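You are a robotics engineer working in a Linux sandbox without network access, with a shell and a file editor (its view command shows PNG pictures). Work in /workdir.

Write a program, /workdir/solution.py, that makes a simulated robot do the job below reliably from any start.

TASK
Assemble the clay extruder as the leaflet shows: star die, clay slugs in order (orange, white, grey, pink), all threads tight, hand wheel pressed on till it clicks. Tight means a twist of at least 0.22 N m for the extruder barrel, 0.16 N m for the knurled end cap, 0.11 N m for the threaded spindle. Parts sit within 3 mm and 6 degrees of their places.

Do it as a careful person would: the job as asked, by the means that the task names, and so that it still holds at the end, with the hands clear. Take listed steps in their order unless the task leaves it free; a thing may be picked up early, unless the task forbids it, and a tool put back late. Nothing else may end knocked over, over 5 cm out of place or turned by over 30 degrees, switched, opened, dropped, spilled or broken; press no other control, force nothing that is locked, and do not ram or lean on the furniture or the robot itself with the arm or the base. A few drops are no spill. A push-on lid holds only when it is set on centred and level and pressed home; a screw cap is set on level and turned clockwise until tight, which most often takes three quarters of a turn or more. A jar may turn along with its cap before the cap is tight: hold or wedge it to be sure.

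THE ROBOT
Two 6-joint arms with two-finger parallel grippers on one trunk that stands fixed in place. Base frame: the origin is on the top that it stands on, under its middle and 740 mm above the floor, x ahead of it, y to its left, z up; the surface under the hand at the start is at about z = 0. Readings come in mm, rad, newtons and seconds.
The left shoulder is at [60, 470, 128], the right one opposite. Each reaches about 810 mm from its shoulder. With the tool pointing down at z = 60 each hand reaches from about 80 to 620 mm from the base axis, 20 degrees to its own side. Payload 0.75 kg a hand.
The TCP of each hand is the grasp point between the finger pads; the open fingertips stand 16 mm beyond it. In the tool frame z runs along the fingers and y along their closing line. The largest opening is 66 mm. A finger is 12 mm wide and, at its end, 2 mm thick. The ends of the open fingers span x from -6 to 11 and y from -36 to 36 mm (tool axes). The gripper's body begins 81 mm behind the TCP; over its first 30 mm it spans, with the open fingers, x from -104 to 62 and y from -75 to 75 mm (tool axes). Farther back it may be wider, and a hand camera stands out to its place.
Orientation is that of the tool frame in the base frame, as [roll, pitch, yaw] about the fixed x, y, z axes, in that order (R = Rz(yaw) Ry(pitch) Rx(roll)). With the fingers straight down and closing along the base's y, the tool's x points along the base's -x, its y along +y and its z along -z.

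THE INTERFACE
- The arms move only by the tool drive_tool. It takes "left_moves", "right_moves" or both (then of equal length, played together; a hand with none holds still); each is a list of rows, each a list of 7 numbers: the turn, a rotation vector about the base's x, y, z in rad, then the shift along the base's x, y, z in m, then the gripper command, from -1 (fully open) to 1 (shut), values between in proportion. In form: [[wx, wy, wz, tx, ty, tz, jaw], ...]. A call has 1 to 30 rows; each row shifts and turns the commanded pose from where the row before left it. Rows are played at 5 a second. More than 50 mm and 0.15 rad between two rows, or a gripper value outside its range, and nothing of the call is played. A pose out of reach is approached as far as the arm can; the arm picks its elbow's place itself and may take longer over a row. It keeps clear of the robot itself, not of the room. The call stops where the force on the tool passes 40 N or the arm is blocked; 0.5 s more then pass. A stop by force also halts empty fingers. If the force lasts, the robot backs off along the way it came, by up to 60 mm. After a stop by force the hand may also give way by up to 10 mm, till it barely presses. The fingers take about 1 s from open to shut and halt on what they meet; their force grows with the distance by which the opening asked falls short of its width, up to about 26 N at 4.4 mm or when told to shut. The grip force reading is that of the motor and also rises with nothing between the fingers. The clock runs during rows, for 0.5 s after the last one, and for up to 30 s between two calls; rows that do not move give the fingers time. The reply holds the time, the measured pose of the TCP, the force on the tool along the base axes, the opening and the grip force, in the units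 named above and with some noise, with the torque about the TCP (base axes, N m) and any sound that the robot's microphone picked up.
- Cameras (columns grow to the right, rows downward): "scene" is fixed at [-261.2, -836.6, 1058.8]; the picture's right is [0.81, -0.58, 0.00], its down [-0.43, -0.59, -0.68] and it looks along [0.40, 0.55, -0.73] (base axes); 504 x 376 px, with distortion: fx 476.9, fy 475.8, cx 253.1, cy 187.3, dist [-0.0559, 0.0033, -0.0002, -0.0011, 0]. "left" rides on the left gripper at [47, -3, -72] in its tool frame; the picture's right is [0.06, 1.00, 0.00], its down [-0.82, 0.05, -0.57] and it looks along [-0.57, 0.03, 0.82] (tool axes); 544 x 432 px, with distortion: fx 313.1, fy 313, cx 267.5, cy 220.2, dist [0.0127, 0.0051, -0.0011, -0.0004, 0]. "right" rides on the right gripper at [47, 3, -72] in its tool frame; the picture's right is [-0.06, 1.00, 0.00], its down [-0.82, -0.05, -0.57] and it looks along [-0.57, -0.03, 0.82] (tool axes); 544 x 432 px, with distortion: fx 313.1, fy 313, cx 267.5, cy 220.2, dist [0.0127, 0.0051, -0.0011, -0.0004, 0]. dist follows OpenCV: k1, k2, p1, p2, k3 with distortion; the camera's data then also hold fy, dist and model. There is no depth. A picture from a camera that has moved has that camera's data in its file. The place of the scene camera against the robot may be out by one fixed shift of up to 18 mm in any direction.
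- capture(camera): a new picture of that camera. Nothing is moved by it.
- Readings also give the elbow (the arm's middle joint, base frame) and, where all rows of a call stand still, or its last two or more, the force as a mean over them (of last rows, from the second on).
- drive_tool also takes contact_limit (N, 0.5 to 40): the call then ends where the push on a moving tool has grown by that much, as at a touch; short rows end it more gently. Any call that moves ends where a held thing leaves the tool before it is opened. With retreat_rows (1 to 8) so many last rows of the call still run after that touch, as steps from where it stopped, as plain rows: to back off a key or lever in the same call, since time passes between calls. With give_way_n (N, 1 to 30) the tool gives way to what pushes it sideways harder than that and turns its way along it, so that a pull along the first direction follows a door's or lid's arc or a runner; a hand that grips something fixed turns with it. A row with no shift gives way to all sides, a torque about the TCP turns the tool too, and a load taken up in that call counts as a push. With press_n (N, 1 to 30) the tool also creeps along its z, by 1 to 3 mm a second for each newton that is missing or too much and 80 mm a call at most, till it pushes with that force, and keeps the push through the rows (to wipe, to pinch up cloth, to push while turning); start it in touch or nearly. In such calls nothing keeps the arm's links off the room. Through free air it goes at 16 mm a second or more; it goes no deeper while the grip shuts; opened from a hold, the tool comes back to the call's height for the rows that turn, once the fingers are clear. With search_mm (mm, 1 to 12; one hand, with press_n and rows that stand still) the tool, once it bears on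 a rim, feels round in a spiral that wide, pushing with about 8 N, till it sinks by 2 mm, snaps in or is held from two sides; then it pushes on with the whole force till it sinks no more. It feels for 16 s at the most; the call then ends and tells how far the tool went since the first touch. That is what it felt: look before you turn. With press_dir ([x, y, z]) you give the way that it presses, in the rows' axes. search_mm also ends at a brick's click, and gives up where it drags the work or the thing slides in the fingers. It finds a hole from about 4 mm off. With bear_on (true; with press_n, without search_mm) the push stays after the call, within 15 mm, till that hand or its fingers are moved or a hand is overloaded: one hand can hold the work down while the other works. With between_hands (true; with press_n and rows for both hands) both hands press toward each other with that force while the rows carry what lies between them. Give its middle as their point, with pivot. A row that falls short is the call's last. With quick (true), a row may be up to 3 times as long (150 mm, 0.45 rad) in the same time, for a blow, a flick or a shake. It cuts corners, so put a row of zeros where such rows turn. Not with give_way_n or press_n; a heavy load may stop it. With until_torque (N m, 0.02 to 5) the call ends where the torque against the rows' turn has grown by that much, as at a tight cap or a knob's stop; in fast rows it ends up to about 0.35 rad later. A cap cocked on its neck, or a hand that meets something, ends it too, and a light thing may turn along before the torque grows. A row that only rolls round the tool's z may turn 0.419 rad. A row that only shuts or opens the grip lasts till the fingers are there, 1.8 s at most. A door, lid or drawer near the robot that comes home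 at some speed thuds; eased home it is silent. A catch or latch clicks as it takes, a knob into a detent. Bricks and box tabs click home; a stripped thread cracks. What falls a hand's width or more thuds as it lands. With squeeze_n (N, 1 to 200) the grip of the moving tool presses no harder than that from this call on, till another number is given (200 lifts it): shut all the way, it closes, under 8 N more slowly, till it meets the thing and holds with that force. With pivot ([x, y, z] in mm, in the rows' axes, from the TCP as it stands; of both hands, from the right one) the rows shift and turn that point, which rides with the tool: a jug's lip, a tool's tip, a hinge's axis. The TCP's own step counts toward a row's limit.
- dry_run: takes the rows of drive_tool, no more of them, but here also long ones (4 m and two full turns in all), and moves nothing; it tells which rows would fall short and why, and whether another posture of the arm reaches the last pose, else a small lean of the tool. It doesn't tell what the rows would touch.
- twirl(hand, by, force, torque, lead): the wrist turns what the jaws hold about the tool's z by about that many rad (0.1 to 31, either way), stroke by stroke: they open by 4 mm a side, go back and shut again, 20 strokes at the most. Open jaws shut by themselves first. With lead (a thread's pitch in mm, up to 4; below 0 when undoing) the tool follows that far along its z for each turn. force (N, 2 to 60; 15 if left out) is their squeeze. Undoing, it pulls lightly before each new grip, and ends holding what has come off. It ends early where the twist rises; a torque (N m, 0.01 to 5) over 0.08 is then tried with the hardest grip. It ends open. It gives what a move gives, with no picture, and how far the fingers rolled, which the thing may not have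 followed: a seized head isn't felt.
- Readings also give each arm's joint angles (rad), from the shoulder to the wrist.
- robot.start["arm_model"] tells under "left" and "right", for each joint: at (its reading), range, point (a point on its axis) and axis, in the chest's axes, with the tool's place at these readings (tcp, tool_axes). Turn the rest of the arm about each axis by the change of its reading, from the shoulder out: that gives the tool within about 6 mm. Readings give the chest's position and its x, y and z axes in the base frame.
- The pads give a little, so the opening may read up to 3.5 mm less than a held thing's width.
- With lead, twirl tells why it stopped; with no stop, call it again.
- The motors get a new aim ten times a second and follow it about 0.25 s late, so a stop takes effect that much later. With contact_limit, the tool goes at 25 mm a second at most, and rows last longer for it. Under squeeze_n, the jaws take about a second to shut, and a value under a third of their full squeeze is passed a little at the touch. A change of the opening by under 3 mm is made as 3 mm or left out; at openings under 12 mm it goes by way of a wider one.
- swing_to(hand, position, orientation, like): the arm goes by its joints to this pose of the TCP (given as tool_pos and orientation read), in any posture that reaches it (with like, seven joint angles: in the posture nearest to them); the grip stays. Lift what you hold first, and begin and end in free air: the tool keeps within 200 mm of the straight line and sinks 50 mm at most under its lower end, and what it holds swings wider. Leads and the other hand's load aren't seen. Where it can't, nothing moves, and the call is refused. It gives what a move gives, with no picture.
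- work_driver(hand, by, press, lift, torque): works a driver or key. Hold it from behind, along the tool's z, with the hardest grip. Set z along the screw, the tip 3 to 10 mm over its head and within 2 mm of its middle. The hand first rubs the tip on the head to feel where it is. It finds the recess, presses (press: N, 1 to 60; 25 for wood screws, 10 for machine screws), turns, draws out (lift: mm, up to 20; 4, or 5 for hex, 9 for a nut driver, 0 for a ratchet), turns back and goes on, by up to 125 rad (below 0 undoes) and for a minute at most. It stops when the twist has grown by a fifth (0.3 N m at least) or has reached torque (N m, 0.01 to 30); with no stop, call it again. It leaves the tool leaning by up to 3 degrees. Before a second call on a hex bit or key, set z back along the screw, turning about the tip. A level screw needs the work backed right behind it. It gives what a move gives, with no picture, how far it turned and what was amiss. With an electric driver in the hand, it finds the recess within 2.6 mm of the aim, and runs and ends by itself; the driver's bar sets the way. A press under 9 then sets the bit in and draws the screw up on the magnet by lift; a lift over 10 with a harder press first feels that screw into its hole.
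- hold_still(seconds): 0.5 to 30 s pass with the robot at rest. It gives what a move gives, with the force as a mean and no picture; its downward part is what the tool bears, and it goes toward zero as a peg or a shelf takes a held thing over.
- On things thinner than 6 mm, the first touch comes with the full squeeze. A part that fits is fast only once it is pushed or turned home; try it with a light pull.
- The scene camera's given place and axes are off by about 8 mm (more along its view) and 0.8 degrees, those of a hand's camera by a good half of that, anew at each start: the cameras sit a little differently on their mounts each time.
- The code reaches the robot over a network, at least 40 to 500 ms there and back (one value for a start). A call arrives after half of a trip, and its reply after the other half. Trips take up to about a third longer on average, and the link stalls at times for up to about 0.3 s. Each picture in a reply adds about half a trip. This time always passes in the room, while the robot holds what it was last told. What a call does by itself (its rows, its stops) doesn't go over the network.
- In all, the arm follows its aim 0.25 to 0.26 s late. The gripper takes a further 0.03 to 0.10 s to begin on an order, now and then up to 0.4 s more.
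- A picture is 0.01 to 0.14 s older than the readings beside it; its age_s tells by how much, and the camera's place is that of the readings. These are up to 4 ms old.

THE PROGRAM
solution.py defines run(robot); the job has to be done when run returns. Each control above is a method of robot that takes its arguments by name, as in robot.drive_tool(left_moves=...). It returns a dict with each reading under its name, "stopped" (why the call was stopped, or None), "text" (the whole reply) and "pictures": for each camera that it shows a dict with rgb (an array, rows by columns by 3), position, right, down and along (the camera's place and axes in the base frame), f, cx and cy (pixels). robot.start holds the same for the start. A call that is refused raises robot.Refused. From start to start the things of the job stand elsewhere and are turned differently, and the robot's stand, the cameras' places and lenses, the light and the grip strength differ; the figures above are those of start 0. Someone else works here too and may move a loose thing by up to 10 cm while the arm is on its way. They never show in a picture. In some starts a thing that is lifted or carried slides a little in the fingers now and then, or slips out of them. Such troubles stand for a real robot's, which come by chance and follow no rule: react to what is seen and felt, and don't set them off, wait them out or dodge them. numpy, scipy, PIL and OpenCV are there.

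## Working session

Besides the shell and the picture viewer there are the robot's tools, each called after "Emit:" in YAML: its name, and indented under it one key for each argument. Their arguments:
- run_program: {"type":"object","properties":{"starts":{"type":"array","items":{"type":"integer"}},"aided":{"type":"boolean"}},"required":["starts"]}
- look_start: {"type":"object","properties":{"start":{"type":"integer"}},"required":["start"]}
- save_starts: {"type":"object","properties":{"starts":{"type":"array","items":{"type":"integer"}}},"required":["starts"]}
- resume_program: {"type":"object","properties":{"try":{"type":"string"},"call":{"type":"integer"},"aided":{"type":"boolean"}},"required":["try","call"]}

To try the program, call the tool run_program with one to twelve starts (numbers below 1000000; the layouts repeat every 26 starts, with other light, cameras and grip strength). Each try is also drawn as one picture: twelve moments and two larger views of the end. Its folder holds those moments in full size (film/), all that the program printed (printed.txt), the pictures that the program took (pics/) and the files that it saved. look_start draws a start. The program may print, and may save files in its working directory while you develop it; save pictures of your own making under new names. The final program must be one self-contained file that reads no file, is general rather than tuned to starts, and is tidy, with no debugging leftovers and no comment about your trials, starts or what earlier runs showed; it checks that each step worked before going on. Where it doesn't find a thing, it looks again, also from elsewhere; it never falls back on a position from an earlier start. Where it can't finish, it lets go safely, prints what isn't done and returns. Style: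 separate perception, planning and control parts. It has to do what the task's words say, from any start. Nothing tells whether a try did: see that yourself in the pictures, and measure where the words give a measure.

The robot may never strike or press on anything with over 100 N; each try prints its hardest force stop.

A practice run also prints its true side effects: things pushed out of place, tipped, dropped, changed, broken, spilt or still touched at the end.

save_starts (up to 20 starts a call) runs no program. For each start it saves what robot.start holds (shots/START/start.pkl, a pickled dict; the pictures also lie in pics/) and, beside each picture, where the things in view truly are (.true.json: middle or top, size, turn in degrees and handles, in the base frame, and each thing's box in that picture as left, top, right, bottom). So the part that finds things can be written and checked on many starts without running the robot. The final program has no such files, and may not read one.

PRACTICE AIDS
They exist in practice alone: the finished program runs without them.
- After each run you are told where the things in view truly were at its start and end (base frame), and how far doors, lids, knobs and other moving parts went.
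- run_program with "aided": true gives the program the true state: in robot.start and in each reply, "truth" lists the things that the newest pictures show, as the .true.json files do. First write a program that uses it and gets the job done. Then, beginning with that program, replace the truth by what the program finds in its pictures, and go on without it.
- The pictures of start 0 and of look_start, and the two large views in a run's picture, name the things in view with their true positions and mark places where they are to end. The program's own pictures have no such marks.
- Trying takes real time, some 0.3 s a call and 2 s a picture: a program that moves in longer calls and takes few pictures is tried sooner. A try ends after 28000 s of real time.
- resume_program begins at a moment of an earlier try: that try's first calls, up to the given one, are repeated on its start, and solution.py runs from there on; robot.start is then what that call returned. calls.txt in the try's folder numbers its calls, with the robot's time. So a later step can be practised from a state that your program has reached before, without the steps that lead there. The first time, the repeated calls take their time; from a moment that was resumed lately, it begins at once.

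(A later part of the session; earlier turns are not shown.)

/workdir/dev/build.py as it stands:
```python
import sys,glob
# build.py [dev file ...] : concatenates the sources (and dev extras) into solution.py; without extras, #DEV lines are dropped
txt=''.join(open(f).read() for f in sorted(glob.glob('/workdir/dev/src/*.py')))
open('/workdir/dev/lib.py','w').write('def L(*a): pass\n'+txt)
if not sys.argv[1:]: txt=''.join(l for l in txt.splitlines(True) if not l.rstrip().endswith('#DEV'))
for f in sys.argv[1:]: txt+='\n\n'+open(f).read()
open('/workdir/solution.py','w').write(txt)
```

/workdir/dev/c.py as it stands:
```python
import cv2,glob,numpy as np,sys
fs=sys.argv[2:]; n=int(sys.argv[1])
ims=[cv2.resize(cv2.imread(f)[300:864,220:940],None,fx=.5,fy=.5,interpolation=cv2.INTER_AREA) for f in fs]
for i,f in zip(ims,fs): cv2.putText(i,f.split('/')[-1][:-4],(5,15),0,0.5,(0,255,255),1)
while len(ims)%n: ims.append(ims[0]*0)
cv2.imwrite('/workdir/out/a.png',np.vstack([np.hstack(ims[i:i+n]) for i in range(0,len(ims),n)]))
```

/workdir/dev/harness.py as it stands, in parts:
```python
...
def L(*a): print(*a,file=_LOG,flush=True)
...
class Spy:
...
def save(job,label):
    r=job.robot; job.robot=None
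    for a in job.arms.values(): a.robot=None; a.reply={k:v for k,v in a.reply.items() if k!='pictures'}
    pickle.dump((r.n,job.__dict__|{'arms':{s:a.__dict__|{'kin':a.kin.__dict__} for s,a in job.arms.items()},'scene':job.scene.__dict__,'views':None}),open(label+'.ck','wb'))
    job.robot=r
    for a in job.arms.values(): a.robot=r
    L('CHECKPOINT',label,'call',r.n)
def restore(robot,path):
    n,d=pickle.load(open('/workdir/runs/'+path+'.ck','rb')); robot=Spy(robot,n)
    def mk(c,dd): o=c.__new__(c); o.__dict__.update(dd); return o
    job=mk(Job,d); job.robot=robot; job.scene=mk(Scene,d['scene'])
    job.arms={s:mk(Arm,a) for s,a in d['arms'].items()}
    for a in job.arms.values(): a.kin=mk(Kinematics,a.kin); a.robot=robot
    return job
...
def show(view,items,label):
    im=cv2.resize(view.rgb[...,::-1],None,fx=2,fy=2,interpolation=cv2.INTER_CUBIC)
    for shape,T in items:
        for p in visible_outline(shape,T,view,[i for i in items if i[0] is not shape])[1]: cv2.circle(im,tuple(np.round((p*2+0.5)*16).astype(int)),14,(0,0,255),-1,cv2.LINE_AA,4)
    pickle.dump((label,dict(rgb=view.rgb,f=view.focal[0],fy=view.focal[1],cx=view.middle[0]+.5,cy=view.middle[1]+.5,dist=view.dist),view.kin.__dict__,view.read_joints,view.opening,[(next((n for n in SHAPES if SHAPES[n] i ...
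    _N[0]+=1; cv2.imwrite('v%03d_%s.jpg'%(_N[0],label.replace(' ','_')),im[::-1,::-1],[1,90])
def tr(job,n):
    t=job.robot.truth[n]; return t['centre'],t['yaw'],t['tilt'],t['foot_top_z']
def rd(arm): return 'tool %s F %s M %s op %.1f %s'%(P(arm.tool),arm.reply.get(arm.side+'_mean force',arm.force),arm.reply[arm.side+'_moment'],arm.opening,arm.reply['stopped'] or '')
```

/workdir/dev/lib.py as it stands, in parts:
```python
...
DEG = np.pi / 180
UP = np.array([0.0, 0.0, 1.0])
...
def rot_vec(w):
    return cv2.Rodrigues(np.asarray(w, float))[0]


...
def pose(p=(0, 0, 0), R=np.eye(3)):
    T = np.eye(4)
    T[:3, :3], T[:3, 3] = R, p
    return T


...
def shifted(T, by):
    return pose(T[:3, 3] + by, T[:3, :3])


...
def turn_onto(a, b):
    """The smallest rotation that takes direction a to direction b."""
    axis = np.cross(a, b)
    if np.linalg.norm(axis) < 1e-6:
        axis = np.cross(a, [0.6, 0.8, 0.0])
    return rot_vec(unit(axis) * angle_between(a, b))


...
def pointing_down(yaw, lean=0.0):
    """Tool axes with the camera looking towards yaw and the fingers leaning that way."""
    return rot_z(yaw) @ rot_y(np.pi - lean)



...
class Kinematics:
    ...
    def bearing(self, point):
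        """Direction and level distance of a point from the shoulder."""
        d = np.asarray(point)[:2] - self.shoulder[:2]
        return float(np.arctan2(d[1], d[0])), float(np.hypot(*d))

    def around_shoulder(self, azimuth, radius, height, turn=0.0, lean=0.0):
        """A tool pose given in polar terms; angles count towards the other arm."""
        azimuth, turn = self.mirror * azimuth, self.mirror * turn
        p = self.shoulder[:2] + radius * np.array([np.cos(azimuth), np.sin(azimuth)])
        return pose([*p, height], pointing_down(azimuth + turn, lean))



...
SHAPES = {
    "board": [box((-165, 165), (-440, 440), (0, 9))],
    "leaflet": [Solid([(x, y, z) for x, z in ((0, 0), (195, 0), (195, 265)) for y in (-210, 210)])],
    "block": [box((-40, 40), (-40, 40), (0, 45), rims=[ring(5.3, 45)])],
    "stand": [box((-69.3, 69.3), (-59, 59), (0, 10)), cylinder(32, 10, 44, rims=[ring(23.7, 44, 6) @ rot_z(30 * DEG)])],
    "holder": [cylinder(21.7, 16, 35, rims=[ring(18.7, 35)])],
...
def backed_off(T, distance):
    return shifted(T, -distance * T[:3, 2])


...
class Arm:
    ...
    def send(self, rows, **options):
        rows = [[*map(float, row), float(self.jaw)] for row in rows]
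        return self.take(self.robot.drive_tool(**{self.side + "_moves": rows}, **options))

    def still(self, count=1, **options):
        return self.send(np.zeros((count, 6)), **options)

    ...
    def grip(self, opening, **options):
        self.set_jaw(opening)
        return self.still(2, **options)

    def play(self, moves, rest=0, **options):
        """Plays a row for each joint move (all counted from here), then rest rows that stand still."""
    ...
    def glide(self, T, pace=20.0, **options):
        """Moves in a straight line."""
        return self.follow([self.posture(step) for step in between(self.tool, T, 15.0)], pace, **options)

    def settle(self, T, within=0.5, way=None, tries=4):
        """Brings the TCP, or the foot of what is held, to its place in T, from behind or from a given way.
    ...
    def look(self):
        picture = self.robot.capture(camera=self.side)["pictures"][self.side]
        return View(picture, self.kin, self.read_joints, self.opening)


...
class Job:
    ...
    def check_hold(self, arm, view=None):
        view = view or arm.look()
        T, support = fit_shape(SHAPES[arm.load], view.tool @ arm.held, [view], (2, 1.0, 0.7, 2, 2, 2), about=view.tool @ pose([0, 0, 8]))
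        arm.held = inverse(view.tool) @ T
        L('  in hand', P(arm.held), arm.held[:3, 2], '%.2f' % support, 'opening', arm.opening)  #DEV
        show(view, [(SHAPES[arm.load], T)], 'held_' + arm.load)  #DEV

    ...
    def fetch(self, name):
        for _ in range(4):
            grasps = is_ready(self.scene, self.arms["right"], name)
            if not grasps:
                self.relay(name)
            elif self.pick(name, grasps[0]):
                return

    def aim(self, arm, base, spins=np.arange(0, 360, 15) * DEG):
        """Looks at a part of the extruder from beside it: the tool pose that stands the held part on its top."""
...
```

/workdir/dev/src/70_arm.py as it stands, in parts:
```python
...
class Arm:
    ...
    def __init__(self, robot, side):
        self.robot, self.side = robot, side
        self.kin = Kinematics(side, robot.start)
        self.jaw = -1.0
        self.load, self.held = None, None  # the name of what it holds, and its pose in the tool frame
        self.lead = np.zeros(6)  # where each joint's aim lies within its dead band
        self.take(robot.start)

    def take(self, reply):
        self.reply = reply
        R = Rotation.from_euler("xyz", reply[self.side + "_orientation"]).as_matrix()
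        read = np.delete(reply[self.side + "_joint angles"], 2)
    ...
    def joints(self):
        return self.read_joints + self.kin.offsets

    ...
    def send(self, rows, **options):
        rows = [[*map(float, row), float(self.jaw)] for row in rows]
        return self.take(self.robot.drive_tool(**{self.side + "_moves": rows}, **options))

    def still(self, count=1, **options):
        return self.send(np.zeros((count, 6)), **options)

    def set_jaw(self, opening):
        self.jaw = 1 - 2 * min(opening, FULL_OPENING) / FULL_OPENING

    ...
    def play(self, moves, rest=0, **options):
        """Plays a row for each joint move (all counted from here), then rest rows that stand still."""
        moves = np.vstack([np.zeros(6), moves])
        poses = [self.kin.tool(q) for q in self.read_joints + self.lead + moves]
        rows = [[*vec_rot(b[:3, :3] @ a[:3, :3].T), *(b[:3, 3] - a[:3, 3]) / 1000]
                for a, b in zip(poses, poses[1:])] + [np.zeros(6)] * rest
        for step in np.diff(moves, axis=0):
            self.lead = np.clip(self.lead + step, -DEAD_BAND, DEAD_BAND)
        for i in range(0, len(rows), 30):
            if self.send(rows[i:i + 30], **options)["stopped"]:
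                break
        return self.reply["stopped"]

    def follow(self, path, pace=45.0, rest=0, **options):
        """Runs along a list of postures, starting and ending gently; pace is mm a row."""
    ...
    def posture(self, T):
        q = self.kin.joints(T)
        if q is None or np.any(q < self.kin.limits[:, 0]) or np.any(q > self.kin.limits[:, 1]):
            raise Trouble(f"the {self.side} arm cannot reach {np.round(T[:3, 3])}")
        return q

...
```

```bash
cd /workdir; cat runs/032_start0/log.txt; cat runs/032_start0/printed.txt | tail; python3 dev/c.py 3 runs/032_start0/v*.jpg && echo rebuilt
```

```text
turned tool [ 302.7 -152.   262.4] tilt 1.8 yaw 86.0 F [-0.2 -1.1  1.5] M [0.13, -0.05, 0.02] op 27.1  [0.92 0.18 1.23 0.01 1.79 2.6 ]
([299.0, -149.0, 218.0], -176.0, 1, [164.0, 272.0]) ([299.0, -149.0, 160.0], -64.0, 1, [148.0, 172.0]) ([300.0, -148.0, 111.0], 171.0, 1, [63.0, 158.0])
open tool [ 303.1 -151.6  260.4] tilt 2.0 yaw 85.9 F [-0.91, -0.67, 0.26] M [-0.02, -0.01, 0.05] op 44.1 
back tool [ 306.7 -151.7  255.3] tilt 3.2 yaw 22.7 F [1.7 2.3 1.1] M [-0.01, -0.02, -0.04] op 44.1  [ 0.92  0.2   1.22 -0.    1.8  -2.59]
shut tool [ 306.5 -151.7  255.3] tilt 3.2 yaw 22.9 F [1.41, 2.03, 0.86] M [-0.04, -0.02, 0.03] op 27.1 
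turned tool [ 303.3 -150.5  248.5] tilt 3.2 yaw 86.1 F [1.4 3.1 3.8] M [0.0, 0.12, 0.07] op 26.1  [0.92 0.19 1.25 0.02 1.78 2.59]
([300.0, -149.0, 214.0], -107.0, 1, [160.0, 268.0]) ([300.0, -149.0, 160.0], -64.0, 1, [148.0, 171.0]) ([300.0, -148.0, 111.0], 171.0, 1, [63.0, 158.0])
open tool [ 304.1 -151.5  247.9] tilt 3.2 yaw 85.9 F [1.19, 1.72, 1.54] M [0.0, 0.01, 0.02] op 44.1 
back tool [ 306.6 -152.   244.5] tilt 4.5 yaw 22.5 F [3.3 3.7 1.8] M [-0.03, 0.02, -0.07] op 44.1  [ 0.92  0.21  1.24  0.    1.79 -2.59]
shut tool [ 306.5 -151.7  244.7] tilt 4.1 yaw 22.9 F [1.92, 2.5, 1.32] M [-0.03, -0.04, -0.03] op 24.6 
turned tool [ 302.9 -151.8  237.6] tilt 4.3 yaw 86.1 F [1.2 3.6 5. ] M [0.07, 0.13, 0.03] op 23.8  [0.91 0.2  1.28 0.03 1.76 2.59]
([299.0, -149.0, 210.0], -38.0, 1, [156.0, 264.0]) ([300.0, -149.0, 160.0], -64.0, 1, [148.0, 171.0]) ([300.0, -148.0, 111.0], 171.0, 1, [63.0, 158.0])
open tool [ 303.7 -152.9  236.6] tilt 4.4 yaw 85.9 F [1.3, 1.72, 1.42] M [0.03, 0.02, 0.06] op 43.8 
back tool [ 306.3 -153.3  233.3] tilt 5.5 yaw 22.0 F [1.4 2.7 1.5] M [-0.03, 0.0, 0.01] op 43.8  [ 0.91  0.22  1.27  0.    1.77 -2.58]
shut tool [ 305.  -153.9  233.7] tilt 5.5 yaw 22.7 F [1.22, 1.87, 0.31] M [0.08, -0.05, 0.03] op 22.8 
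turned tool [ 302.4 -152.4  225.2] tilt 6.0 yaw 86.2 F [1.1 3.4 2.1] M [0.02, 0.13, 0.06] op 22.1  [0.91 0.21 1.31 0.04 1.75 2.58]
([299.0, -149.0, 206.0], 30.0, 1, [152.0, 260.0]) ([300.0, -149.0, 160.0], -64.0, 1, [148.0, 171.0]) ([300.0, -148.0, 111.0], 171.0, 1, [63.0, 158.0])
open tool [ 302.9 -153.   224.9] tilt 6.0 yaw 85.9 F [1.35, 1.9, 0.95] M [0.01, -0.01, 0.03] op 43.9 
back tool [ 304.5 -154.7  222.1] tilt 7.1 yaw 22.1 F [2.4 2.  1.8] M [-0.01, -0.02, -0.03] op 43.9  [ 0.91  0.23  1.3   0.01  1.76 -2.58]
shut tool [ 304.2 -154.6  222.1] tilt 7.0 yaw 22.5 F [1.28, 1.62, 0.31] M [0.01, -0.04, 0.01] op 20.8 
turned tool [ 299.5 -153.8  212.5] tilt 7.5 yaw 86.4 F [1.  3.6 3.2] M [-0.01, 0.18, 0.06] op 19.3  [0.91 0.22 1.34 0.04 1.74 2.58]
([298.0, -150.0, 202.0], 88.0, 1, [148.0, 257.0]) ([299.0, -150.0, 160.0], -63.0, 1, [148.0, 172.0]) ([299.0, -149.0, 111.0], 171.0, 1, [63.0, 159.0])
open tool [ 300.3 -154.7  212.6] tilt 7.6 yaw 86.2 F [0.77, 1.05, 0.74] M [0.04, 0.03, 0.01] op 44.4 
back tool [ 303.3 -156.3  210.2] tilt 8.5 yaw 21.8 F [2.3 2.  1.1] M [-0.02, 0.02, -0.03] op 44.4  [ 0.91  0.23  1.33  0.01  1.75 -2.58]
shut tool [ 302.8 -156.3  210.4] tilt 8.5 yaw 22.2 F [1.25, 2.01, 0.29] M [0.02, -0.05, 0.01] op 17.8 
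  #448 drive_tool {'until_torque': 0.08, 'press_n': 2, 'squeeze_n': 15} STOPPED stopped in row 3 (right hand): the torque grew by the amount asked; the commanded pose is now the measured one
turned tool [ 297.9 -150.9  209.8] tilt 8.0 yaw -3.5 F [1.1 0.  0.7] M [0.24, -0.17, -0.02] op 18.1 stopped in row 3 (right hand): the torque grew by the amount asked; the commanded pose is now the measured one [ 0.93  0.23  1.33  0.02  1.74 -2.12]
([298.0, -147.0, 202.0], 62.0, 1, [147.0, 256.0]) ([298.0, -147.0, 160.0], -61.0, 1, [148.0, 172.0]) ([299.0, -148.0, 111.0], 173.0, 1, [63.0, 159.0])
CHECKPOINT turned call 449
tool [ 297.9 -150.9  209.9] tilt 8.1 yaw -3.2 F [0.77, 0.33, 0.1] M [0.13, -0.1, -0.02] op 17.8 
tool [ 297.6 -150.5  209.9] tilt 8.1 yaw -4.5 F [0.5, 0.55, 0.19] M [0.25, -0.03, 0.05] op 17.8  ([297.0, -147.0, 202.0], 60.0, 1) -62.0 173.0 -98.0 
tool [ 297.2 -150.2  209.8] tilt 8.0 yaw -6.6 F [0.0, 1.37, -0.23] M [0.27, -0.01, 0.08] op 17.8  ([297.0, -146.0, 202.0], 58.0, 1) -62.0 173.0 -98.0 
tool [ 296.8 -149.7  209.8] tilt 8.0 yaw -8.3 F [-0.08, 1.35, 0.08] M [0.29, 0.06, 0.05] op 17.8  ([297.0, -146.0, 202.0], 57.0, 2) -62.0 173.0 -98.0 
tool [ 296.4 -149.   209.9] tilt 7.9 yaw -10.2 F [-0.29, 1.73, -0.07] M [0.3, 0.08, 0.07] op 17.8  ([296.0, -145.0, 202.0], 55.0, 2) -62.0 173.0 -98.0 
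tool [ 295.8 -148.2  209.9] tilt 7.9 yaw -12.3 F [-0.3, 1.65, 0.03] M [0.33, 0.13, 0.07] op 17.8  ([296.0, -145.0, 202.0], 53.0, 2) -62.0 173.0 -98.0 
tool [ 295.2 -147.7  210. ] tilt 7.8 yaw -14.2 F [0.32, 2.9, 0.74] M [0.36, 0.1, 0.09] op 17.8  ([295.0, -144.0, 202.0], 51.0, 2) -62.0 173.0 -98.0 
tool [ 294.7 -147.3  210.1] tilt 7.8 yaw -16.0 F [-0.93, 1.53, -0.14] M [0.62, -0.03, 0.08] op 17.8  ([295.0, -144.0, 202.0], 49.0, 2) -62.0 173.0 -98.0 
tool [ 294.4 -147.   210. ] tilt 7.8 yaw -18.0 F [-0.93, 1.9, 0.0] M [0.64, 0.0, 0.09] op 17.8  ([294.0, -144.0, 202.0], 47.0, 3) -62.0 173.0 -98.0 
([300.0, -148.0, 201.0], 47.0, 0, [147.0, 255.0]) ([300.0, -148.0, 110.0], 173.0, 0, [63.0, 158.0])
CHECKPOINT tight call 470
rebuilt
```

```bash
cd /workdir/dev
cat > x7.py <<'EOF'
def run(robot):
    job=restore(robot,'031_start0/twirled2'); sc=job.scene; arm=job.arms['right']; robot=job.robot; name='wheel'
    arm.load=None
    sc.poses['spindle']=sc.poses['barrel']@pose([0,0,83])
    T=pose([*sc.poses['barrel'][:2,3],sc.poses['spindle'][2,3]+96],pointing_down(arm.kin.bearing(arm.tool[:3,3])[0]))
    arm.grip(50); L(arm.settle(T,0.5),rd(arm))
    arm.grip(0,squeeze_n=200); arm.still(3); L(rd(arm))
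    for i in range(8):
        arm.play([[0,0,0,0,0,0.035]],rest=2); v=arm.look(); L(rd(arm),tr(job,'spindle')[:3],tr(job,'cap')[1],tr(job,'barrel')[1],tr(job,'stand')[1],arm.reply['text'].split('1.0]]')[-1])
    arm.grip(66); arm.glide(backed_off(arm.tool,45),rest=2); v=arm.look(); show(v,[(SHAPES['spindle'],sc.poses['spindle'])],'out'); L(tr(job,'spindle'),tr(job,'barrel'))
    save(job,'tight')
    job.fetch(name); save(job,'wheel')
    tool=job.aim(arm,'spindle'); place=tool@arm.held
    L(tr(job,name),tr(job,'spindle'))
    arm.glide(shifted(tool,12*UP)); L('miss',arm.settle(shifted(tool,2*UP),0.4,UP),rd(arm))
    v=arm.look(); job.check_hold(arm,v); L(tr(job,name))
    save(job,'wheel_entry')
    for i in range(2): arm.still(8,press_n=3); L(rd(arm),arm.reply['text'].split('1.0]]')[-1])
    v=arm.look(); job.check_hold(arm,v); L(tr(job,name))
    save(job,'wheel_on')
    for f in (6,10,15,20,25,30):
        arm.still(8,press_n=f); L(f,rd(arm),arm.reply['text'].split('1.0]]')[-1],list(arm.reply))
        v=arm.look(); job.check_hold(arm,v); L(tr(job,name))
        if 'click' in arm.reply['text']: break
    save(job,'wheel_in')
EOF
python3 build.py harness.py x7.py
```

```text
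(no output)
```

Emit:
resume_program:
  try: "031_start0"
  call: 423
  aided: true

```text
start 0: the program ran to its end; ended at 1204 s after 70 calls; force stops 0; side effects: gun wheel is still touched; picture: runs/033_start0/film.png
truly, at the start (base frame, mm): cast extruder stand middle [300.0, -148.0, 31.0], turned -98.0 degrees; six-sided die holder middle [240.0, 126.0, 27.0], turned -90.0 degrees; star die middle [141.0, 134.0, 9.0], turned 88.0 degrees; orange clay slug middle [144.0, -110.0, 13.0], turned -38.0 degrees; white clay slug middle [195.0, -402.0, 17.0], turned 18.0 degrees; grey clay slug middle [99.0, -22.0, 8.0], turned -73.0 degrees; pink clay slug middle [458.0, -50.0, 17.0], turned -152.0 degrees; extruder piston middle [281.0, -404.0, 18.0], turned 66.0 degrees; extruder barrel middle [342.0, 75.0, 26.0], turned 73.0 degrees; knurled end cap middle [436.0, -115.0, 21.0], turned -55.0 degrees; threaded spindle middle [397.0, -413.0, 20.0], turned -68.0 degrees; hand wheel middle [396.0, 279.0, 19.0], turned -14.0 degrees; extruder ware board middle [320.0, -35.0, 5.0], turned -90.0 degrees; spindle block middle [389.0, -305.0, 32.0], turned -90.0 degrees; clay extruder leaflet middle [594.0, -50.0, 133.0], turned -90.0 degrees; sealed red paint pot middle [616.0, -477.0, 31.0], turned -78.0 degrees
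truly, at the end (base frame, mm): cast extruder stand middle [300.0, -148.0, 31.0], turned -98.0 degrees; six-sided die holder middle [300.0, -148.0, 54.0], turned -101.0 degrees; extruder barrel middle [300.0, -148.0, 110.0], turned 170.0 degrees; knurled end cap middle [300.0, -148.0, 159.0], turned -65.0 degrees; hand wheel middle [300.0, -147.0, 252.0], turned -74.0 degrees; extruder ware board middle [320.0, -35.0, 5.0], turned -90.0 degrees; spindle block middle [387.0, -305.0, 32.0], turned -90.0 degrees; square die middle [241.0, 291.0, 14.0], turned -90.0 degrees; clay extruder leaflet middle [594.0, -50.0, 133.0], turned -90.0 degrees; terracotta pinch bowl middle [616.0, 453.0, 26.0], turned -90.0 degrees
```

```bash
cd /workdir; cat runs/033_start0/log.txt; cat runs/033_start0/printed.txt | tail; python3 dev/c.py 4 runs/033_start0/v*.jpg && echo rebuilt
```

```text
[ 0.15 -0.78 -0.38] tool [ 304.4 -148.3  243.2] tilt 0.3 yaw -126.3 F [1.9 3.5 2. ] M [-0.06, 0.0, 0.02] op 50.1 
tool [ 304.4 -148.6  243.2] tilt 0.2 yaw -126.6 F [1.09, 1.8, -0.04] M [0.06, -0.01, 0.02] op 26.8 
tool [ 304.2 -148.8  243.2] tilt 0.2 yaw -128.6 F [1.25, 2.49, -0.06] M [0.23, 0.11, 0.04] op 26.8  ([300.0, -147.0, 200.0], -23.0, 0) -63.0 172.0 -98.0 
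tool [ 303.8 -148.7  243.1] tilt 0.2 yaw -130.1 F [1.32, 1.45, -0.2] M [0.26, 0.05, 0.25] op 26.8  ([299.0, -147.0, 200.0], -24.0, 0) -64.0 170.0 -98.0 
tool [ 304.1 -149.2  243.2] tilt 0.3 yaw -131.9 F [1.46, 1.54, 0.12] M [0.04, -0.04, 0.42] op 26.8  ([300.0, -148.0, 200.0], -25.0, 0) -65.0 170.0 -98.0 
tool [ 303.9 -149.3  243.2] tilt 0.3 yaw -133.6 F [1.79, 2.0, 0.14] M [0.05, -0.02, 0.37] op 27.0  ([300.0, -148.0, 200.0], -25.0, 0) -65.0 170.0 -98.0 
tool [ 304.2 -148.9  243.3] tilt 0.2 yaw -136.0 F [2.09, 1.56, 0.66] M [0.07, -0.02, 0.34] op 27.0  ([300.0, -147.0, 200.0], -25.0, 0) -65.0 170.0 -98.0 
tool [ 304.1 -149.   243.3] tilt 0.2 yaw -138.0 F [2.1, 1.47, 0.28] M [0.04, 0.03, 0.35] op 27.0  ([300.0, -147.0, 200.0], -25.0, 0) -65.0 170.0 -98.0 
tool [ 304.1 -149.3  243.4] tilt 0.4 yaw -140.1 F [1.43, 2.09, 0.32] M [0.09, 0.08, 0.27] op 27.0  ([300.0, -148.0, 200.0], -25.0, 0) -65.0 170.0 -98.0 
tool [ 303.8 -149.6  243.4] tilt 0.4 yaw -141.7 F [0.38, 0.6, -0.16] M [0.04, -0.05, 0.3] op 27.0  ([300.0, -148.0, 200.0], -25.0, 0) -65.0 170.0 -98.0 
([300.0, -148.0, 200.0], -25.0, 0, [146.0, 254.0]) ([300.0, -148.0, 110.0], 170.0, 0, [63.0, 158.0])
CHECKPOINT tight call 449
pick wheel left slant 0.0 [403.1 277.1  28.4] tilt 0.0 yaw 156.0 seen [401.5 278.    9.5] tilt 0.0 yaw -24.0 moved [-0.27  0.33  0.11] 0.85
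  miss [ 0.05  0.23 -0.52] force [ 0.3 -0.3  1.5]
  gripped 52.9 26.1 held [ 1.7  0.3 19.5] tilt 0.4 yaw 179.6
  in hand [ 1.5 -0.  19.5] tilt 0.5 yaw 179.5 [ 0.01 -0.   -1.  ] 0.88 opening 52.9
  set down [-1.75 -0.57 -0.34] tool [212.2  19.   29.3] tilt 0.5 yaw 104.6 F [ 0.8 -0.8  1. ] M [0.02, -0.01, -0.06] op 52.9 
pick wheel right slant 0.0 [212.3  22.   28.8] tilt 0.0 yaw -110.9 seen [212.2  20.4   9.7] tilt 0.0 yaw 69.1 moved [ 0.42 -0.22 -0.18] 0.86
  miss [ 0.25  0.07 -1.25] force [-0.9 -1.6  0.5]
  gripped 52.4 26.0 held [ 1.3 -0.2 20.3] tilt 0.2 yaw 179.9
  in hand [ 1.4 -0.1 20.1] tilt 0.7 yaw 179.9 [ 0.01 -0.   -1.  ] 0.85 opening 52.4
CHECKPOINT wheel call 473
  in hand [ 1.4 -0.1 20.1] tilt 0.5 yaw 179.7 [ 0.01 -0.   -1.  ] 0.86 opening 52.4
  aim spindle [ 304.2 -149.6  147.5] tilt 0.0 yaw 81.4 moved [-0.28 -0.46  0.63] 0.58
([267.0, -113.0, 297.0], -74.0, 0, [287.0, 306.0]) ([300.0, -148.0, 200.0], -25.0, 0, [146.0, 254.0])
miss [-0.29  0.09  0.25] tool [ 305.2 -148.3  277.3] tilt 0.3 yaw -120.2 F [2.  2.8 0.4] M [-0.04, 0.0, -0.01] op 52.4 
  in hand [ 1.4 -0.1 20. ] tilt 0.5 yaw 179.5 [ 0.01 -0.   -1.  ] 0.83 opening 52.4
([300.0, -148.0, 266.0], -74.0, 0, [257.0, 276.0])
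CHECKPOINT wheel_entry call 478
tool [ 305.  -148.7  264.1] tilt 0.2 yaw -120.1 F [2.3, 2.93, 1.24] M [-0.01, 0.0, 0.05] op 52.4  
tool [ 304.7 -149.2  264.1] tilt 0.5 yaw -120.1 F [1.73, 2.57, 3.82] M [0.0, 0.02, 0.02] op 52.4  
  in hand [ 1.4 -0.1 20. ] tilt 0.4 yaw 179.3 [ 0.01 -0.   -1.  ] 0.81 opening 52.4
([300.0, -149.0, 253.0], -74.0, 1, [243.0, 263.0])
CHECKPOINT wheel_on call 481
6 tool [ 304.5 -149.6  264.1] tilt 1.1 yaw -120.2 F [1.26, 2.26, 6.48] M [-0.06, 0.06, 0.0] op 52.4   ['stopped', 'text', 'time_s', 'left_tool_pos', 'left_orientation', 'left_force', 'left_mean force', 'left_moment', 'left_gripper_width', 'left_grasp_force', 'left_joint angles', 'left_elbow', 'right_tool_pos', 'right_orientation', 'right_force', 'right_mean force', 'right_moment', 'right_gripper_width', 'right_grasp_force', 'right_joint angles', 'right_elbow', "right joints allow a turn about the tool's z of", 'chest position', 'chest axes', 'truth', 'pictures']
  in hand [ 1.4 -0.1 20.1] tilt 0.4 yaw 179.3 [ 0.01 -0.   -1.  ] 0.83 opening 52.4
([299.0, -149.0, 253.0], -74.0, 1, [243.0, 263.0])
10 tool [ 304.1 -150.2  264. ] tilt 1.7 yaw -120.2 F [1.45, 1.81, 9.95] M [-0.15, 0.08, 0.0] op 52.4   ['stopped', 'text', 'time_s', 'left_tool_pos', 'left_orientation', 'left_force', 'left_mean force', 'left_moment', 'left_gripper_width', 'left_grasp_force', 'left_joint angles', 'left_elbow', 'right_tool_pos', 'right_orientation', 'right_force', 'right_mean force', 'right_moment', 'right_gripper_width', 'right_grasp_force', 'right_joint angles', 'right_elbow', "right joints allow a turn about the tool's z of", 'chest position', 'chest axes', 'truth', 'pictures']
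  in hand [ 1.4 -0.1 20. ] tilt 0.3 yaw 179.3 [ 0. -0. -1.] 0.83 opening 52.4
([299.0, -150.0, 253.0], -74.0, 2, [242.0, 263.0])
15 tool [ 304.4 -150.2  263.4] tilt 3.0 yaw -120.1 F [1.51, 2.28, 14.47] M [-0.09, 0.07, -0.02] op 52.4   ['stopped', 'text', 'time_s', 'left_tool_pos', 'left_orientation', 'left_force', 'left_mean force', 'left_moment', 'left_gripper_width', 'left_grasp_force', 'left_joint angles', 'left_elbow', 'right_tool_pos', 'right_orientation', 'right_force', 'right_mean force', 'right_moment', 'right_gripper_width', 'right_grasp_force', 'right_joint angles', 'right_elbow', "right joints allow a turn about the tool's z of", 'chest position', 'chest axes', 'truth', 'pictures']
  in hand [ 1.4 -0.1 20.1] tilt 0.3 yaw 179.3 [ 0. -0. -1.] 0.81 opening 52.4
([299.0, -149.0, 252.0], -74.0, 3, [241.0, 264.0])
20 tool [ 304.6 -149.2  262.7] tilt 3.9 yaw -120.2 F [1.33, 2.32, 19.62] M [-0.03, 0.15, 0.03] op 52.4  
heard: snap ['stopped', 'text', 'time_s', 'left_tool_pos', 'left_orientation', 'left_force', 'left_mean force', 'left_moment', 'left_gripper_width', 'left_grasp_force', 'left_joint angles', 'left_elbow', 'right_tool_pos', 'right_orientation', 'right_force', 'right_mean force', 'right_moment', 'right_gripper_width', 'right_grasp_force', 'right_joint angles', 'right_elbow', "right joints allow a turn about the tool's z of", 'chest position', 'chest axes', 'heard', 'truth', 'pictures']
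  in hand [ 1.9 -0.  20.1] tilt 1.8 yaw 179.5 [-0.03 -0.01 -1.  ] 0.83 opening 52.4
([300.0, -148.0, 252.0], -74.0, 1, [242.0, 262.0])
25 tool [ 304.8 -148.6  262.4] tilt 4.9 yaw -120.3 F [1.49, 2.56, 25.62] M [0.02, 0.09, 0.01] op 52.4   ['stopped', 'text', 'time_s', 'left_tool_pos', 'left_orientation', 'left_force', 'left_mean force', 'left_moment', 'left_gripper_width', 'left_grasp_force', 'left_joint angles', 'left_elbow', 'right_tool_pos', 'right_orientation', 'right_force', 'right_mean force', 'right_moment', 'right_gripper_width', 'right_grasp_force', 'right_joint angles', 'right_elbow', "right joints allow a turn about the tool's z of", 'chest position', 'chest axes', 'truth', 'pictures']
  in hand [ 2.3 -0.  19.8] tilt 3.9 yaw 179.7 [-0.07 -0.01 -1.  ] 0.86 opening 52.4
([300.0, -148.0, 252.0], -74.0, 0, [242.0, 261.0])
30 tool [ 305.4 -148.6  261.3] tilt 5.6 yaw -120.2 F [1.37, 2.09, 30.48] M [-0.03, 0.05, 0.03] op 51.9   ['stopped', 'text', 'time_s', 'left_tool_pos', 'left_orientation', 'left_force', 'left_mean force', 'left_moment', 'left_gripper_width', 'left_grasp_force', 'left_joint angles', 'left_elbow', 'right_tool_pos', 'right_orientation', 'right_force', 'right_mean force', 'right_moment', 'right_gripper_width', 'right_grasp_force', 'right_joint angles', 'right_elbow', "right joints allow a turn about the tool's z of", 'chest position', 'chest axes', 'truth', 'pictures']
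  in hand [ 2.3  0.3 18.9] tilt 4.6 yaw 179.9 [-0.08 -0.02 -1.  ] 0.85 opening 51.9
([300.0, -147.0, 252.0], -74.0, 0, [242.0, 261.0])
CHECKPOINT wheel_in call 493
rebuilt
```

View /workdir/out/a.png

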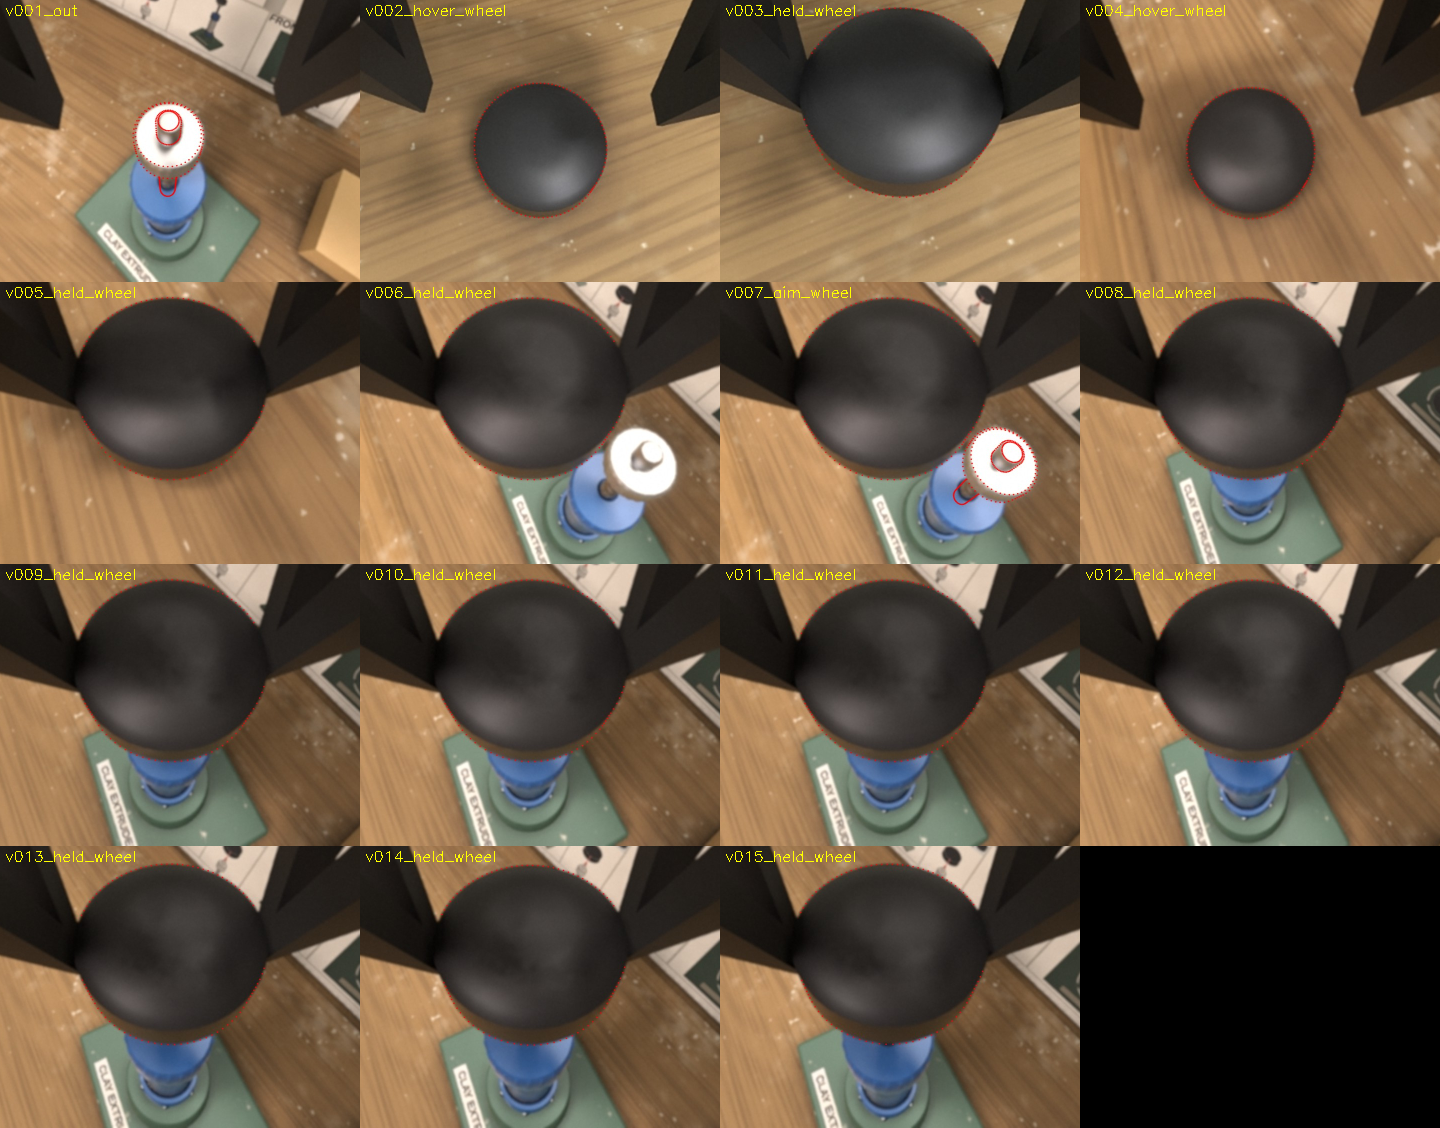

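```bash
cd /workdir/dev
python3 - <<'EOF'
import re
s=open('src/70_arm.py').read()
s=s.replace('''        self.take(robot.start)

''','''        self.take(robot.start)
        axes = self.kin.tool(self.read_joints)[:3, :3]
        self.aim = turn_onto(axes[:, 2], -UP) @ axes  # the commanded axes, which the soft arm hangs below

''')
s=s.replace('''        rows = [[*map(float, row), float(self.jaw)] for row in rows]
        return self.take(self.robot.drive_tool(**{self.side + "_moves": rows}, **options))
''','''        rows = [[*map(float, row), float(self.jaw)] for row in rows]
        self.take(self.robot.drive_tool(**{self.side + "_moves": rows}, **options))
        for row in rows:
            self.aim = rot_vec(row[:3]) @ self.aim
        if self.reply["stopped"]:
            self.aim = self.kin.tool(self.read_joints)[:3, :3]
        return self.reply
''')
s=s.replace('''        poses = [self.kin.tool(q) for q in self.read_joints + self.lead + moves]
''','''        start = self.kin.joints(pose(self.kin.tool(self.read_joints)[:3, 3], self.aim))
        poses = [self.kin.tool(q) for q in (self.read_joints if start is None else start) + moves]
''')
open('src/70_arm.py','w').write(s)
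EOF
cat > x8.py <<'EOF'
def run(robot):
    robot=Spy(robot); job=Job(robot); arm=job.arms['right']
    def rolls(tag):
        for goal in (-2.6,0,2.6,0,-2.6,2.6,0):
            a=goal-arm.read_joints[5]; n=int(abs(a)/0.4)+1
            arm.play(np.linspace(0,[0,0,0,0,0,a],n+1)[1:],rest=1); L(tag,goal,arm.tool[:3,3],np.degrees(arm.tool[:2,2]),np.degrees(arm.aim[:2,2]),arm.force)
    T=arm.kin.around_shoulder(50*DEG,400,200)
    arm.follow([arm.posture(T)]); L(arm.settle(T)); rolls('a')
    L(arm.settle(T),arm.tool[:3,3],np.degrees(arm.tool[:2,2]))
    arm.play(np.linspace(0,[0,0,0,0,0,-1],9)[1:]);L(rd(arm))
    arm.play(np.linspace(0,[0,0,0,0,0,2],17)[1:],until_torque=0.02);L(rd(arm),np.degrees(arm.tool[:2,2]))
    arm.still(5);L(rd(arm),np.degrees(arm.tool[:2,2]))
    L(arm.settle(T),arm.tool[:3,3],np.degrees(arm.tool[:2,2])); rolls('b')
    L(arm.settle(T),arm.tool[:3,3],np.degrees(arm.tool[:2,2]))
    arm.glide(shifted(T,[0,0,30]),rest=2); L(rd(arm),np.degrees(arm.tool[:2,2]))
    arm.glide(shifted(T,[0,0,-30]),contact_limit=0.5);L(rd(arm),np.degrees(arm.tool[:2,2]))
    arm.still(5);L(rd(arm),np.degrees(arm.tool[:2,2]))
    L(arm.settle(T),arm.tool[:3,3],np.degrees(arm.tool[:2,2])); rolls('c')
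    for k in range(3):
        L(arm.settle(T),arm.tool[:3,3],np.degrees(arm.tool[:2,2]))
        arm.take(robot.hold_still(seconds=1))
EOF
python3 build.py harness.py x8.py
```

```text
(no output)
```

Emit:
run_program:
  starts: [0]

```text
start 0: the program crashed; ended at 46 s after 18 calls; force stops 0; side effects: none; picture: runs/034_start0/film.png
truly, at the start (base frame, mm): cast extruder stand middle [300.0, -148.0, 31.0], turned -98.0 degrees; six-sided die holder middle [240.0, 126.0, 27.0], turned -90.0 degrees; star die middle [141.0, 134.0, 9.0], turned 88.0 degrees; orange clay slug middle [144.0, -110.0, 13.0], turned -38.0 degrees; white clay slug middle [195.0, -402.0, 17.0], turned 18.0 degrees; grey clay slug middle [99.0, -22.0, 8.0], turned -73.0 degrees; pink clay slug middle [458.0, -50.0, 17.0], turned -152.0 degrees; extruder piston middle [281.0, -404.0, 18.0], turned 66.0 degrees; extruder barrel middle [342.0, 75.0, 26.0], turned 73.0 degrees; knurled end cap middle [436.0, -115.0, 21.0], turned -55.0 degrees; threaded spindle middle [397.0, -413.0, 20.0], turned -68.0 degrees; hand wheel middle [396.0, 279.0, 19.0], turned -14.0 degrees; extruder ware board middle [320.0, -35.0, 5.0], turned -90.0 degrees; spindle block middle [389.0, -305.0, 32.0], turned -90.0 degrees; clay extruder leaflet middle [594.0, -50.0, 133.0], turned -90.0 degrees; sealed red paint pot middle [616.0, -477.0, 31.0], turned -78.0 degrees
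truly, at the end (base frame, mm): cast extruder stand middle [300.0, -148.0, 31.0], turned -98.0 degrees; six-sided die holder middle [240.0, 126.0, 27.0], turned -90.0 degrees; star die middle [141.0, 134.0, 9.0], turned 88.0 degrees; orange clay slug middle [144.0, -110.0, 13.0], turned -38.0 degrees; white clay slug middle [195.0, -402.0, 17.0], turned 18.0 degrees; grey clay slug middle [99.0, -22.0, 8.0], turned -73.0 degrees; pink clay slug middle [458.0, -50.0, 17.0], turned -152.0 degrees; extruder piston middle [281.0, -404.0, 18.0], turned 66.0 degrees; extruder barrel middle [342.0, 75.0, 26.0], turned 73.0 degrees; knurled end cap middle [436.0, -115.0, 21.0], turned -55.0 degrees; threaded spindle middle [397.0, -413.0, 20.0], turned -68.0 degrees; hand wheel middle [396.0, 279.0, 19.0], turned -14.0 degrees; spindle block middle [389.0, -305.0, 32.0], turned -90.0 degrees; extruder ware board middle [320.0, -35.0, 5.0], turned -90.0 degrees; clay extruder leaflet middle [594.0, -50.0, 133.0], turned -90.0 degrees; square die middle [241.0, 291.0, 14.0], turned -90.0 degrees
Traceback (most recent call last):
  File "solution.py", line 1446, in run
    L(arm.settle(T),arm.tool[:3,3],np.degrees(arm.tool[:2,2])); rolls('b')
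      ~~~~~~~~~~^^^
  File "solution.py", line 1224, in settle
    self.play([(end + stroke) / 2, *np.linspace(end + stroke, end, 10)], rest=1)
    ~~~~~~~~~^^^^^^^^^^^^^^^^^^^^^^^^^^^^^^^^^^^^^^^^^^^^^^^^^^^^^^^^^^^^^^^^^^^
  File "solution.py", line 1179, in play
    if self.send(rows[i:i + 30], **options)["stopped"]:
       ~~~~~~~~~^^^^^^^^^^^^^^^^^^^^^^^^^^^
  File "solution.py", line 1152, in send
    self.take(self.robot.drive_tool(**{self.side + "_moves": rows}, **options))
              ~~~~~~~~~~~~~~~~~~~~~^^^^^^^^^^^^^^^^^^^^^^^^^^^^^^^^^^^^^^^^^^^
  File "solution.py", line 1401, in g
    rep=f(**kw); s.n+=1; s.note(rep); s.last=rep
Refused: row 1 steps farther than a row can; nothing moved
```

```bash
cd /workdir; cat runs/034_start0/log.txt; cat runs/034_start0/printed.txt | tail
```

```text
[ 0.12  0.42 -0.3 ]
a -2.6 [ 318.  -163.2  197.8] [0.1  0.06] [0.53 0.56] [-0.1 -0.3  0.1]
a 0 [ 317.6 -164.9  197. ] [-0.1  -0.44] [0.53 0.56] [-0.3 -1.6 -0.5]
a 2.6 [ 317.6 -163.2  196.7] [-0.09  0.01] [0.53 0.56] [0.8 1.1 0.6]
a 0 [ 317.9 -163.9  196.3] [-0.14 -0.11] [0.53 0.56] [-0.9 -0.7  0.2]
a -2.6 [ 317.8 -164.2  196.2] [-0.24 -0.18] [0.53 0.56] [-0.8  0.2  1.4]
a 2.6 [ 318.  -164.2  196.2] [-0.14 -0.33] [0.53 0.56] [-0.5 -0.1 -0.4]
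a 0 [ 317.7 -165.   196.2] [-0.27 -0.45] [0.53 0.56] [-1.5 -1.7  0.1]
[0.22 0.22 0.2 ] [ 316.9 -163.8  199.8] [0.   0.15]
tool [ 316.6 -164.4  198.2] tilt 0.4 yaw -73.3 F [-1.  -1.  -0.4] M [-0.02, -0.05, -0.01] op 66.0 
tool [ 316.7 -164.7  197.2] tilt 0.6 yaw 172.8 F [-0.6  1.   0.8] M [-0.02, -0.05, 0.05] op 66.0  [-0.56 -0.31]
tool [ 316.8 -164.8  197.1] tilt 0.7 yaw 172.5 F [-0.04, 0.16, 0.36] M [-0.02, 0.0, 0.05] op 66.0  [-0.57 -0.36]
    self.take(self.robot.drive_tool(**{self.side + "_moves": rows}, **options))
              ~~~~~~~~~~~~~~~~~~~~~^^^^^^^^^^^^^^^^^^^^^^^^^^^^^^^^^^^^^^^^^^^
  File "solution.py", line 1401, in g
    rep=f(**kw); s.n+=1; s.note(rep); s.last=rep
           ~~~~~~~~~~~~^^
Refused: row 1 steps farther than a row can; nothing moved
```

```bash
cd /workdir/dev; cat > x8.py <<'EOF'
def run(robot):
    robot=Spy(robot); job=Job(robot); arm=job.arms['right']
    def rolls(tag):
        for goal in (-2.6,0,2.6,0):
            a=goal-arm.read_joints[5]; n=int(abs(a)/0.4)+1
            arm.play(np.linspace(0,[0,0,0,0,0,a],n+1)[1:],rest=1); L(tag,goal,arm.tool[:3,3],np.degrees(arm.tool[:2,2]),np.degrees(arm.aim[:2,2]),arm.force)
    T=arm.kin.around_shoulder(50*DEG,400,200)
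    arm.follow([arm.posture(T)]); L(arm.settle(T))
    arm.glide(shifted(T,[0,0,30]),rest=2); L(rd(arm),np.degrees(arm.tool[:2,2]))
    arm.glide(shifted(T,[0,0,-30]),contact_limit=0.5);L(rd(arm),np.degrees(arm.tool[:2,2]))
    arm.still(5);L(rd(arm),np.degrees(arm.tool[:2,2]))
    arm.glide(T);L(arm.settle(T),arm.tool[:3,3],np.degrees(arm.tool[:2,2])); rolls('c')
    T=arm.kin.around_shoulder(5*DEG,260,40); arm.grip(0); arm.follow([arm.posture(T)],rest=2);L(rd(arm),np.degrees(arm.tool[:2,2]))
    arm.glide(shifted(T,[0,0,-40]),contact_limit=5);L(rd(arm),np.degrees(arm.tool[:2,2]))
    arm.still(5);L(rd(arm),np.degrees(arm.tool[:2,2]))
    arm.play(np.zeros((1,6))); arm.send([[0,0,0,0,0,.02]]*2+[np.zeros(6)]*2);L(rd(arm),np.degrees(arm.tool[:2,2]))
    T=arm.kin.around_shoulder(50*DEG,400,200)
    arm.follow([arm.posture(T)]); L(arm.settle(T)); rolls('d')
EOF
python3 build.py harness.py x8.py
```

```text
(no output)
```

Emit:
run_program:
  starts: [0]
  aided: true

```text
start 0: the program ran to its end; ended at 69 s after 30 calls; force stops 0; side effects: none; picture: runs/035_start0/film.png
truly, at the start (base frame, mm): cast extruder stand middle [300.0, -148.0, 31.0], turned -98.0 degrees; six-sided die holder middle [240.0, 126.0, 27.0], turned -90.0 degrees; star die middle [141.0, 134.0, 9.0], turned 88.0 degrees; orange clay slug middle [144.0, -110.0, 13.0], turned -38.0 degrees; white clay slug middle [195.0, -402.0, 17.0], turned 18.0 degrees; grey clay slug middle [99.0, -22.0, 8.0], turned -73.0 degrees; pink clay slug middle [458.0, -50.0, 17.0], turned -152.0 degrees; extruder piston middle [281.0, -404.0, 18.0], turned 66.0 degrees; extruder barrel middle [342.0, 75.0, 26.0], turned 73.0 degrees; knurled end cap middle [436.0, -115.0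, 21.0], turned -55.0 degrees; threaded spindle middle [397.0, -413.0, 20.0], turned -68.0 degrees; hand wheel middle [396.0, 279.0, 19.0], turned -14.0 degrees; extruder ware board middle [320.0, -35.0, 5.0], turned -90.0 degrees; spindle block middle [389.0, -305.0, 32.0], turned -90.0 degrees; clay extruder leaflet middle [594.0, -50.0, 133.0], turned -90.0 degrees; sealed red paint pot middle [616.0, -477.0, 31.0], turned -78.0 degrees
truly, at the end (base frame, mm): cast extruder stand middle [300.0, -148.0, 31.0], turned -98.0 degrees; six-sided die holder middle [240.0, 126.0, 27.0], turned -90.0 degrees; star die middle [141.0, 134.0, 9.0], turned 88.0 degrees; orange clay slug middle [144.0, -110.0, 13.0], turned -38.0 degrees; white clay slug middle [195.0, -402.0, 17.0], turned 18.0 degrees; grey clay slug middle [99.0, -22.0, 8.0], turned -73.0 degrees; pink clay slug middle [458.0, -50.0, 17.0], turned -152.0 degrees; extruder piston middle [281.0, -404.0, 18.0], turned 66.0 degrees; extruder barrel middle [342.0, 75.0, 26.0], turned 73.0 degrees; knurled end cap middle [436.0, -115.0, 21.0], turned -55.0 degrees; threaded spindle middle [397.0, -413.0, 20.0], turned -68.0 degrees; hand wheel middle [396.0, 279.0, 19.0], turned -14.0 degrees; spindle block middle [389.0, -305.0, 32.0], turned -90.0 degrees; extruder ware board middle [320.0, -35.0, 5.0], turned -90.0 degrees; clay extruder leaflet middle [594.0, -50.0, 133.0], turned -90.0 degrees; square die middle [241.0, 291.0, 14.0], turned -90.0 degrees
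```

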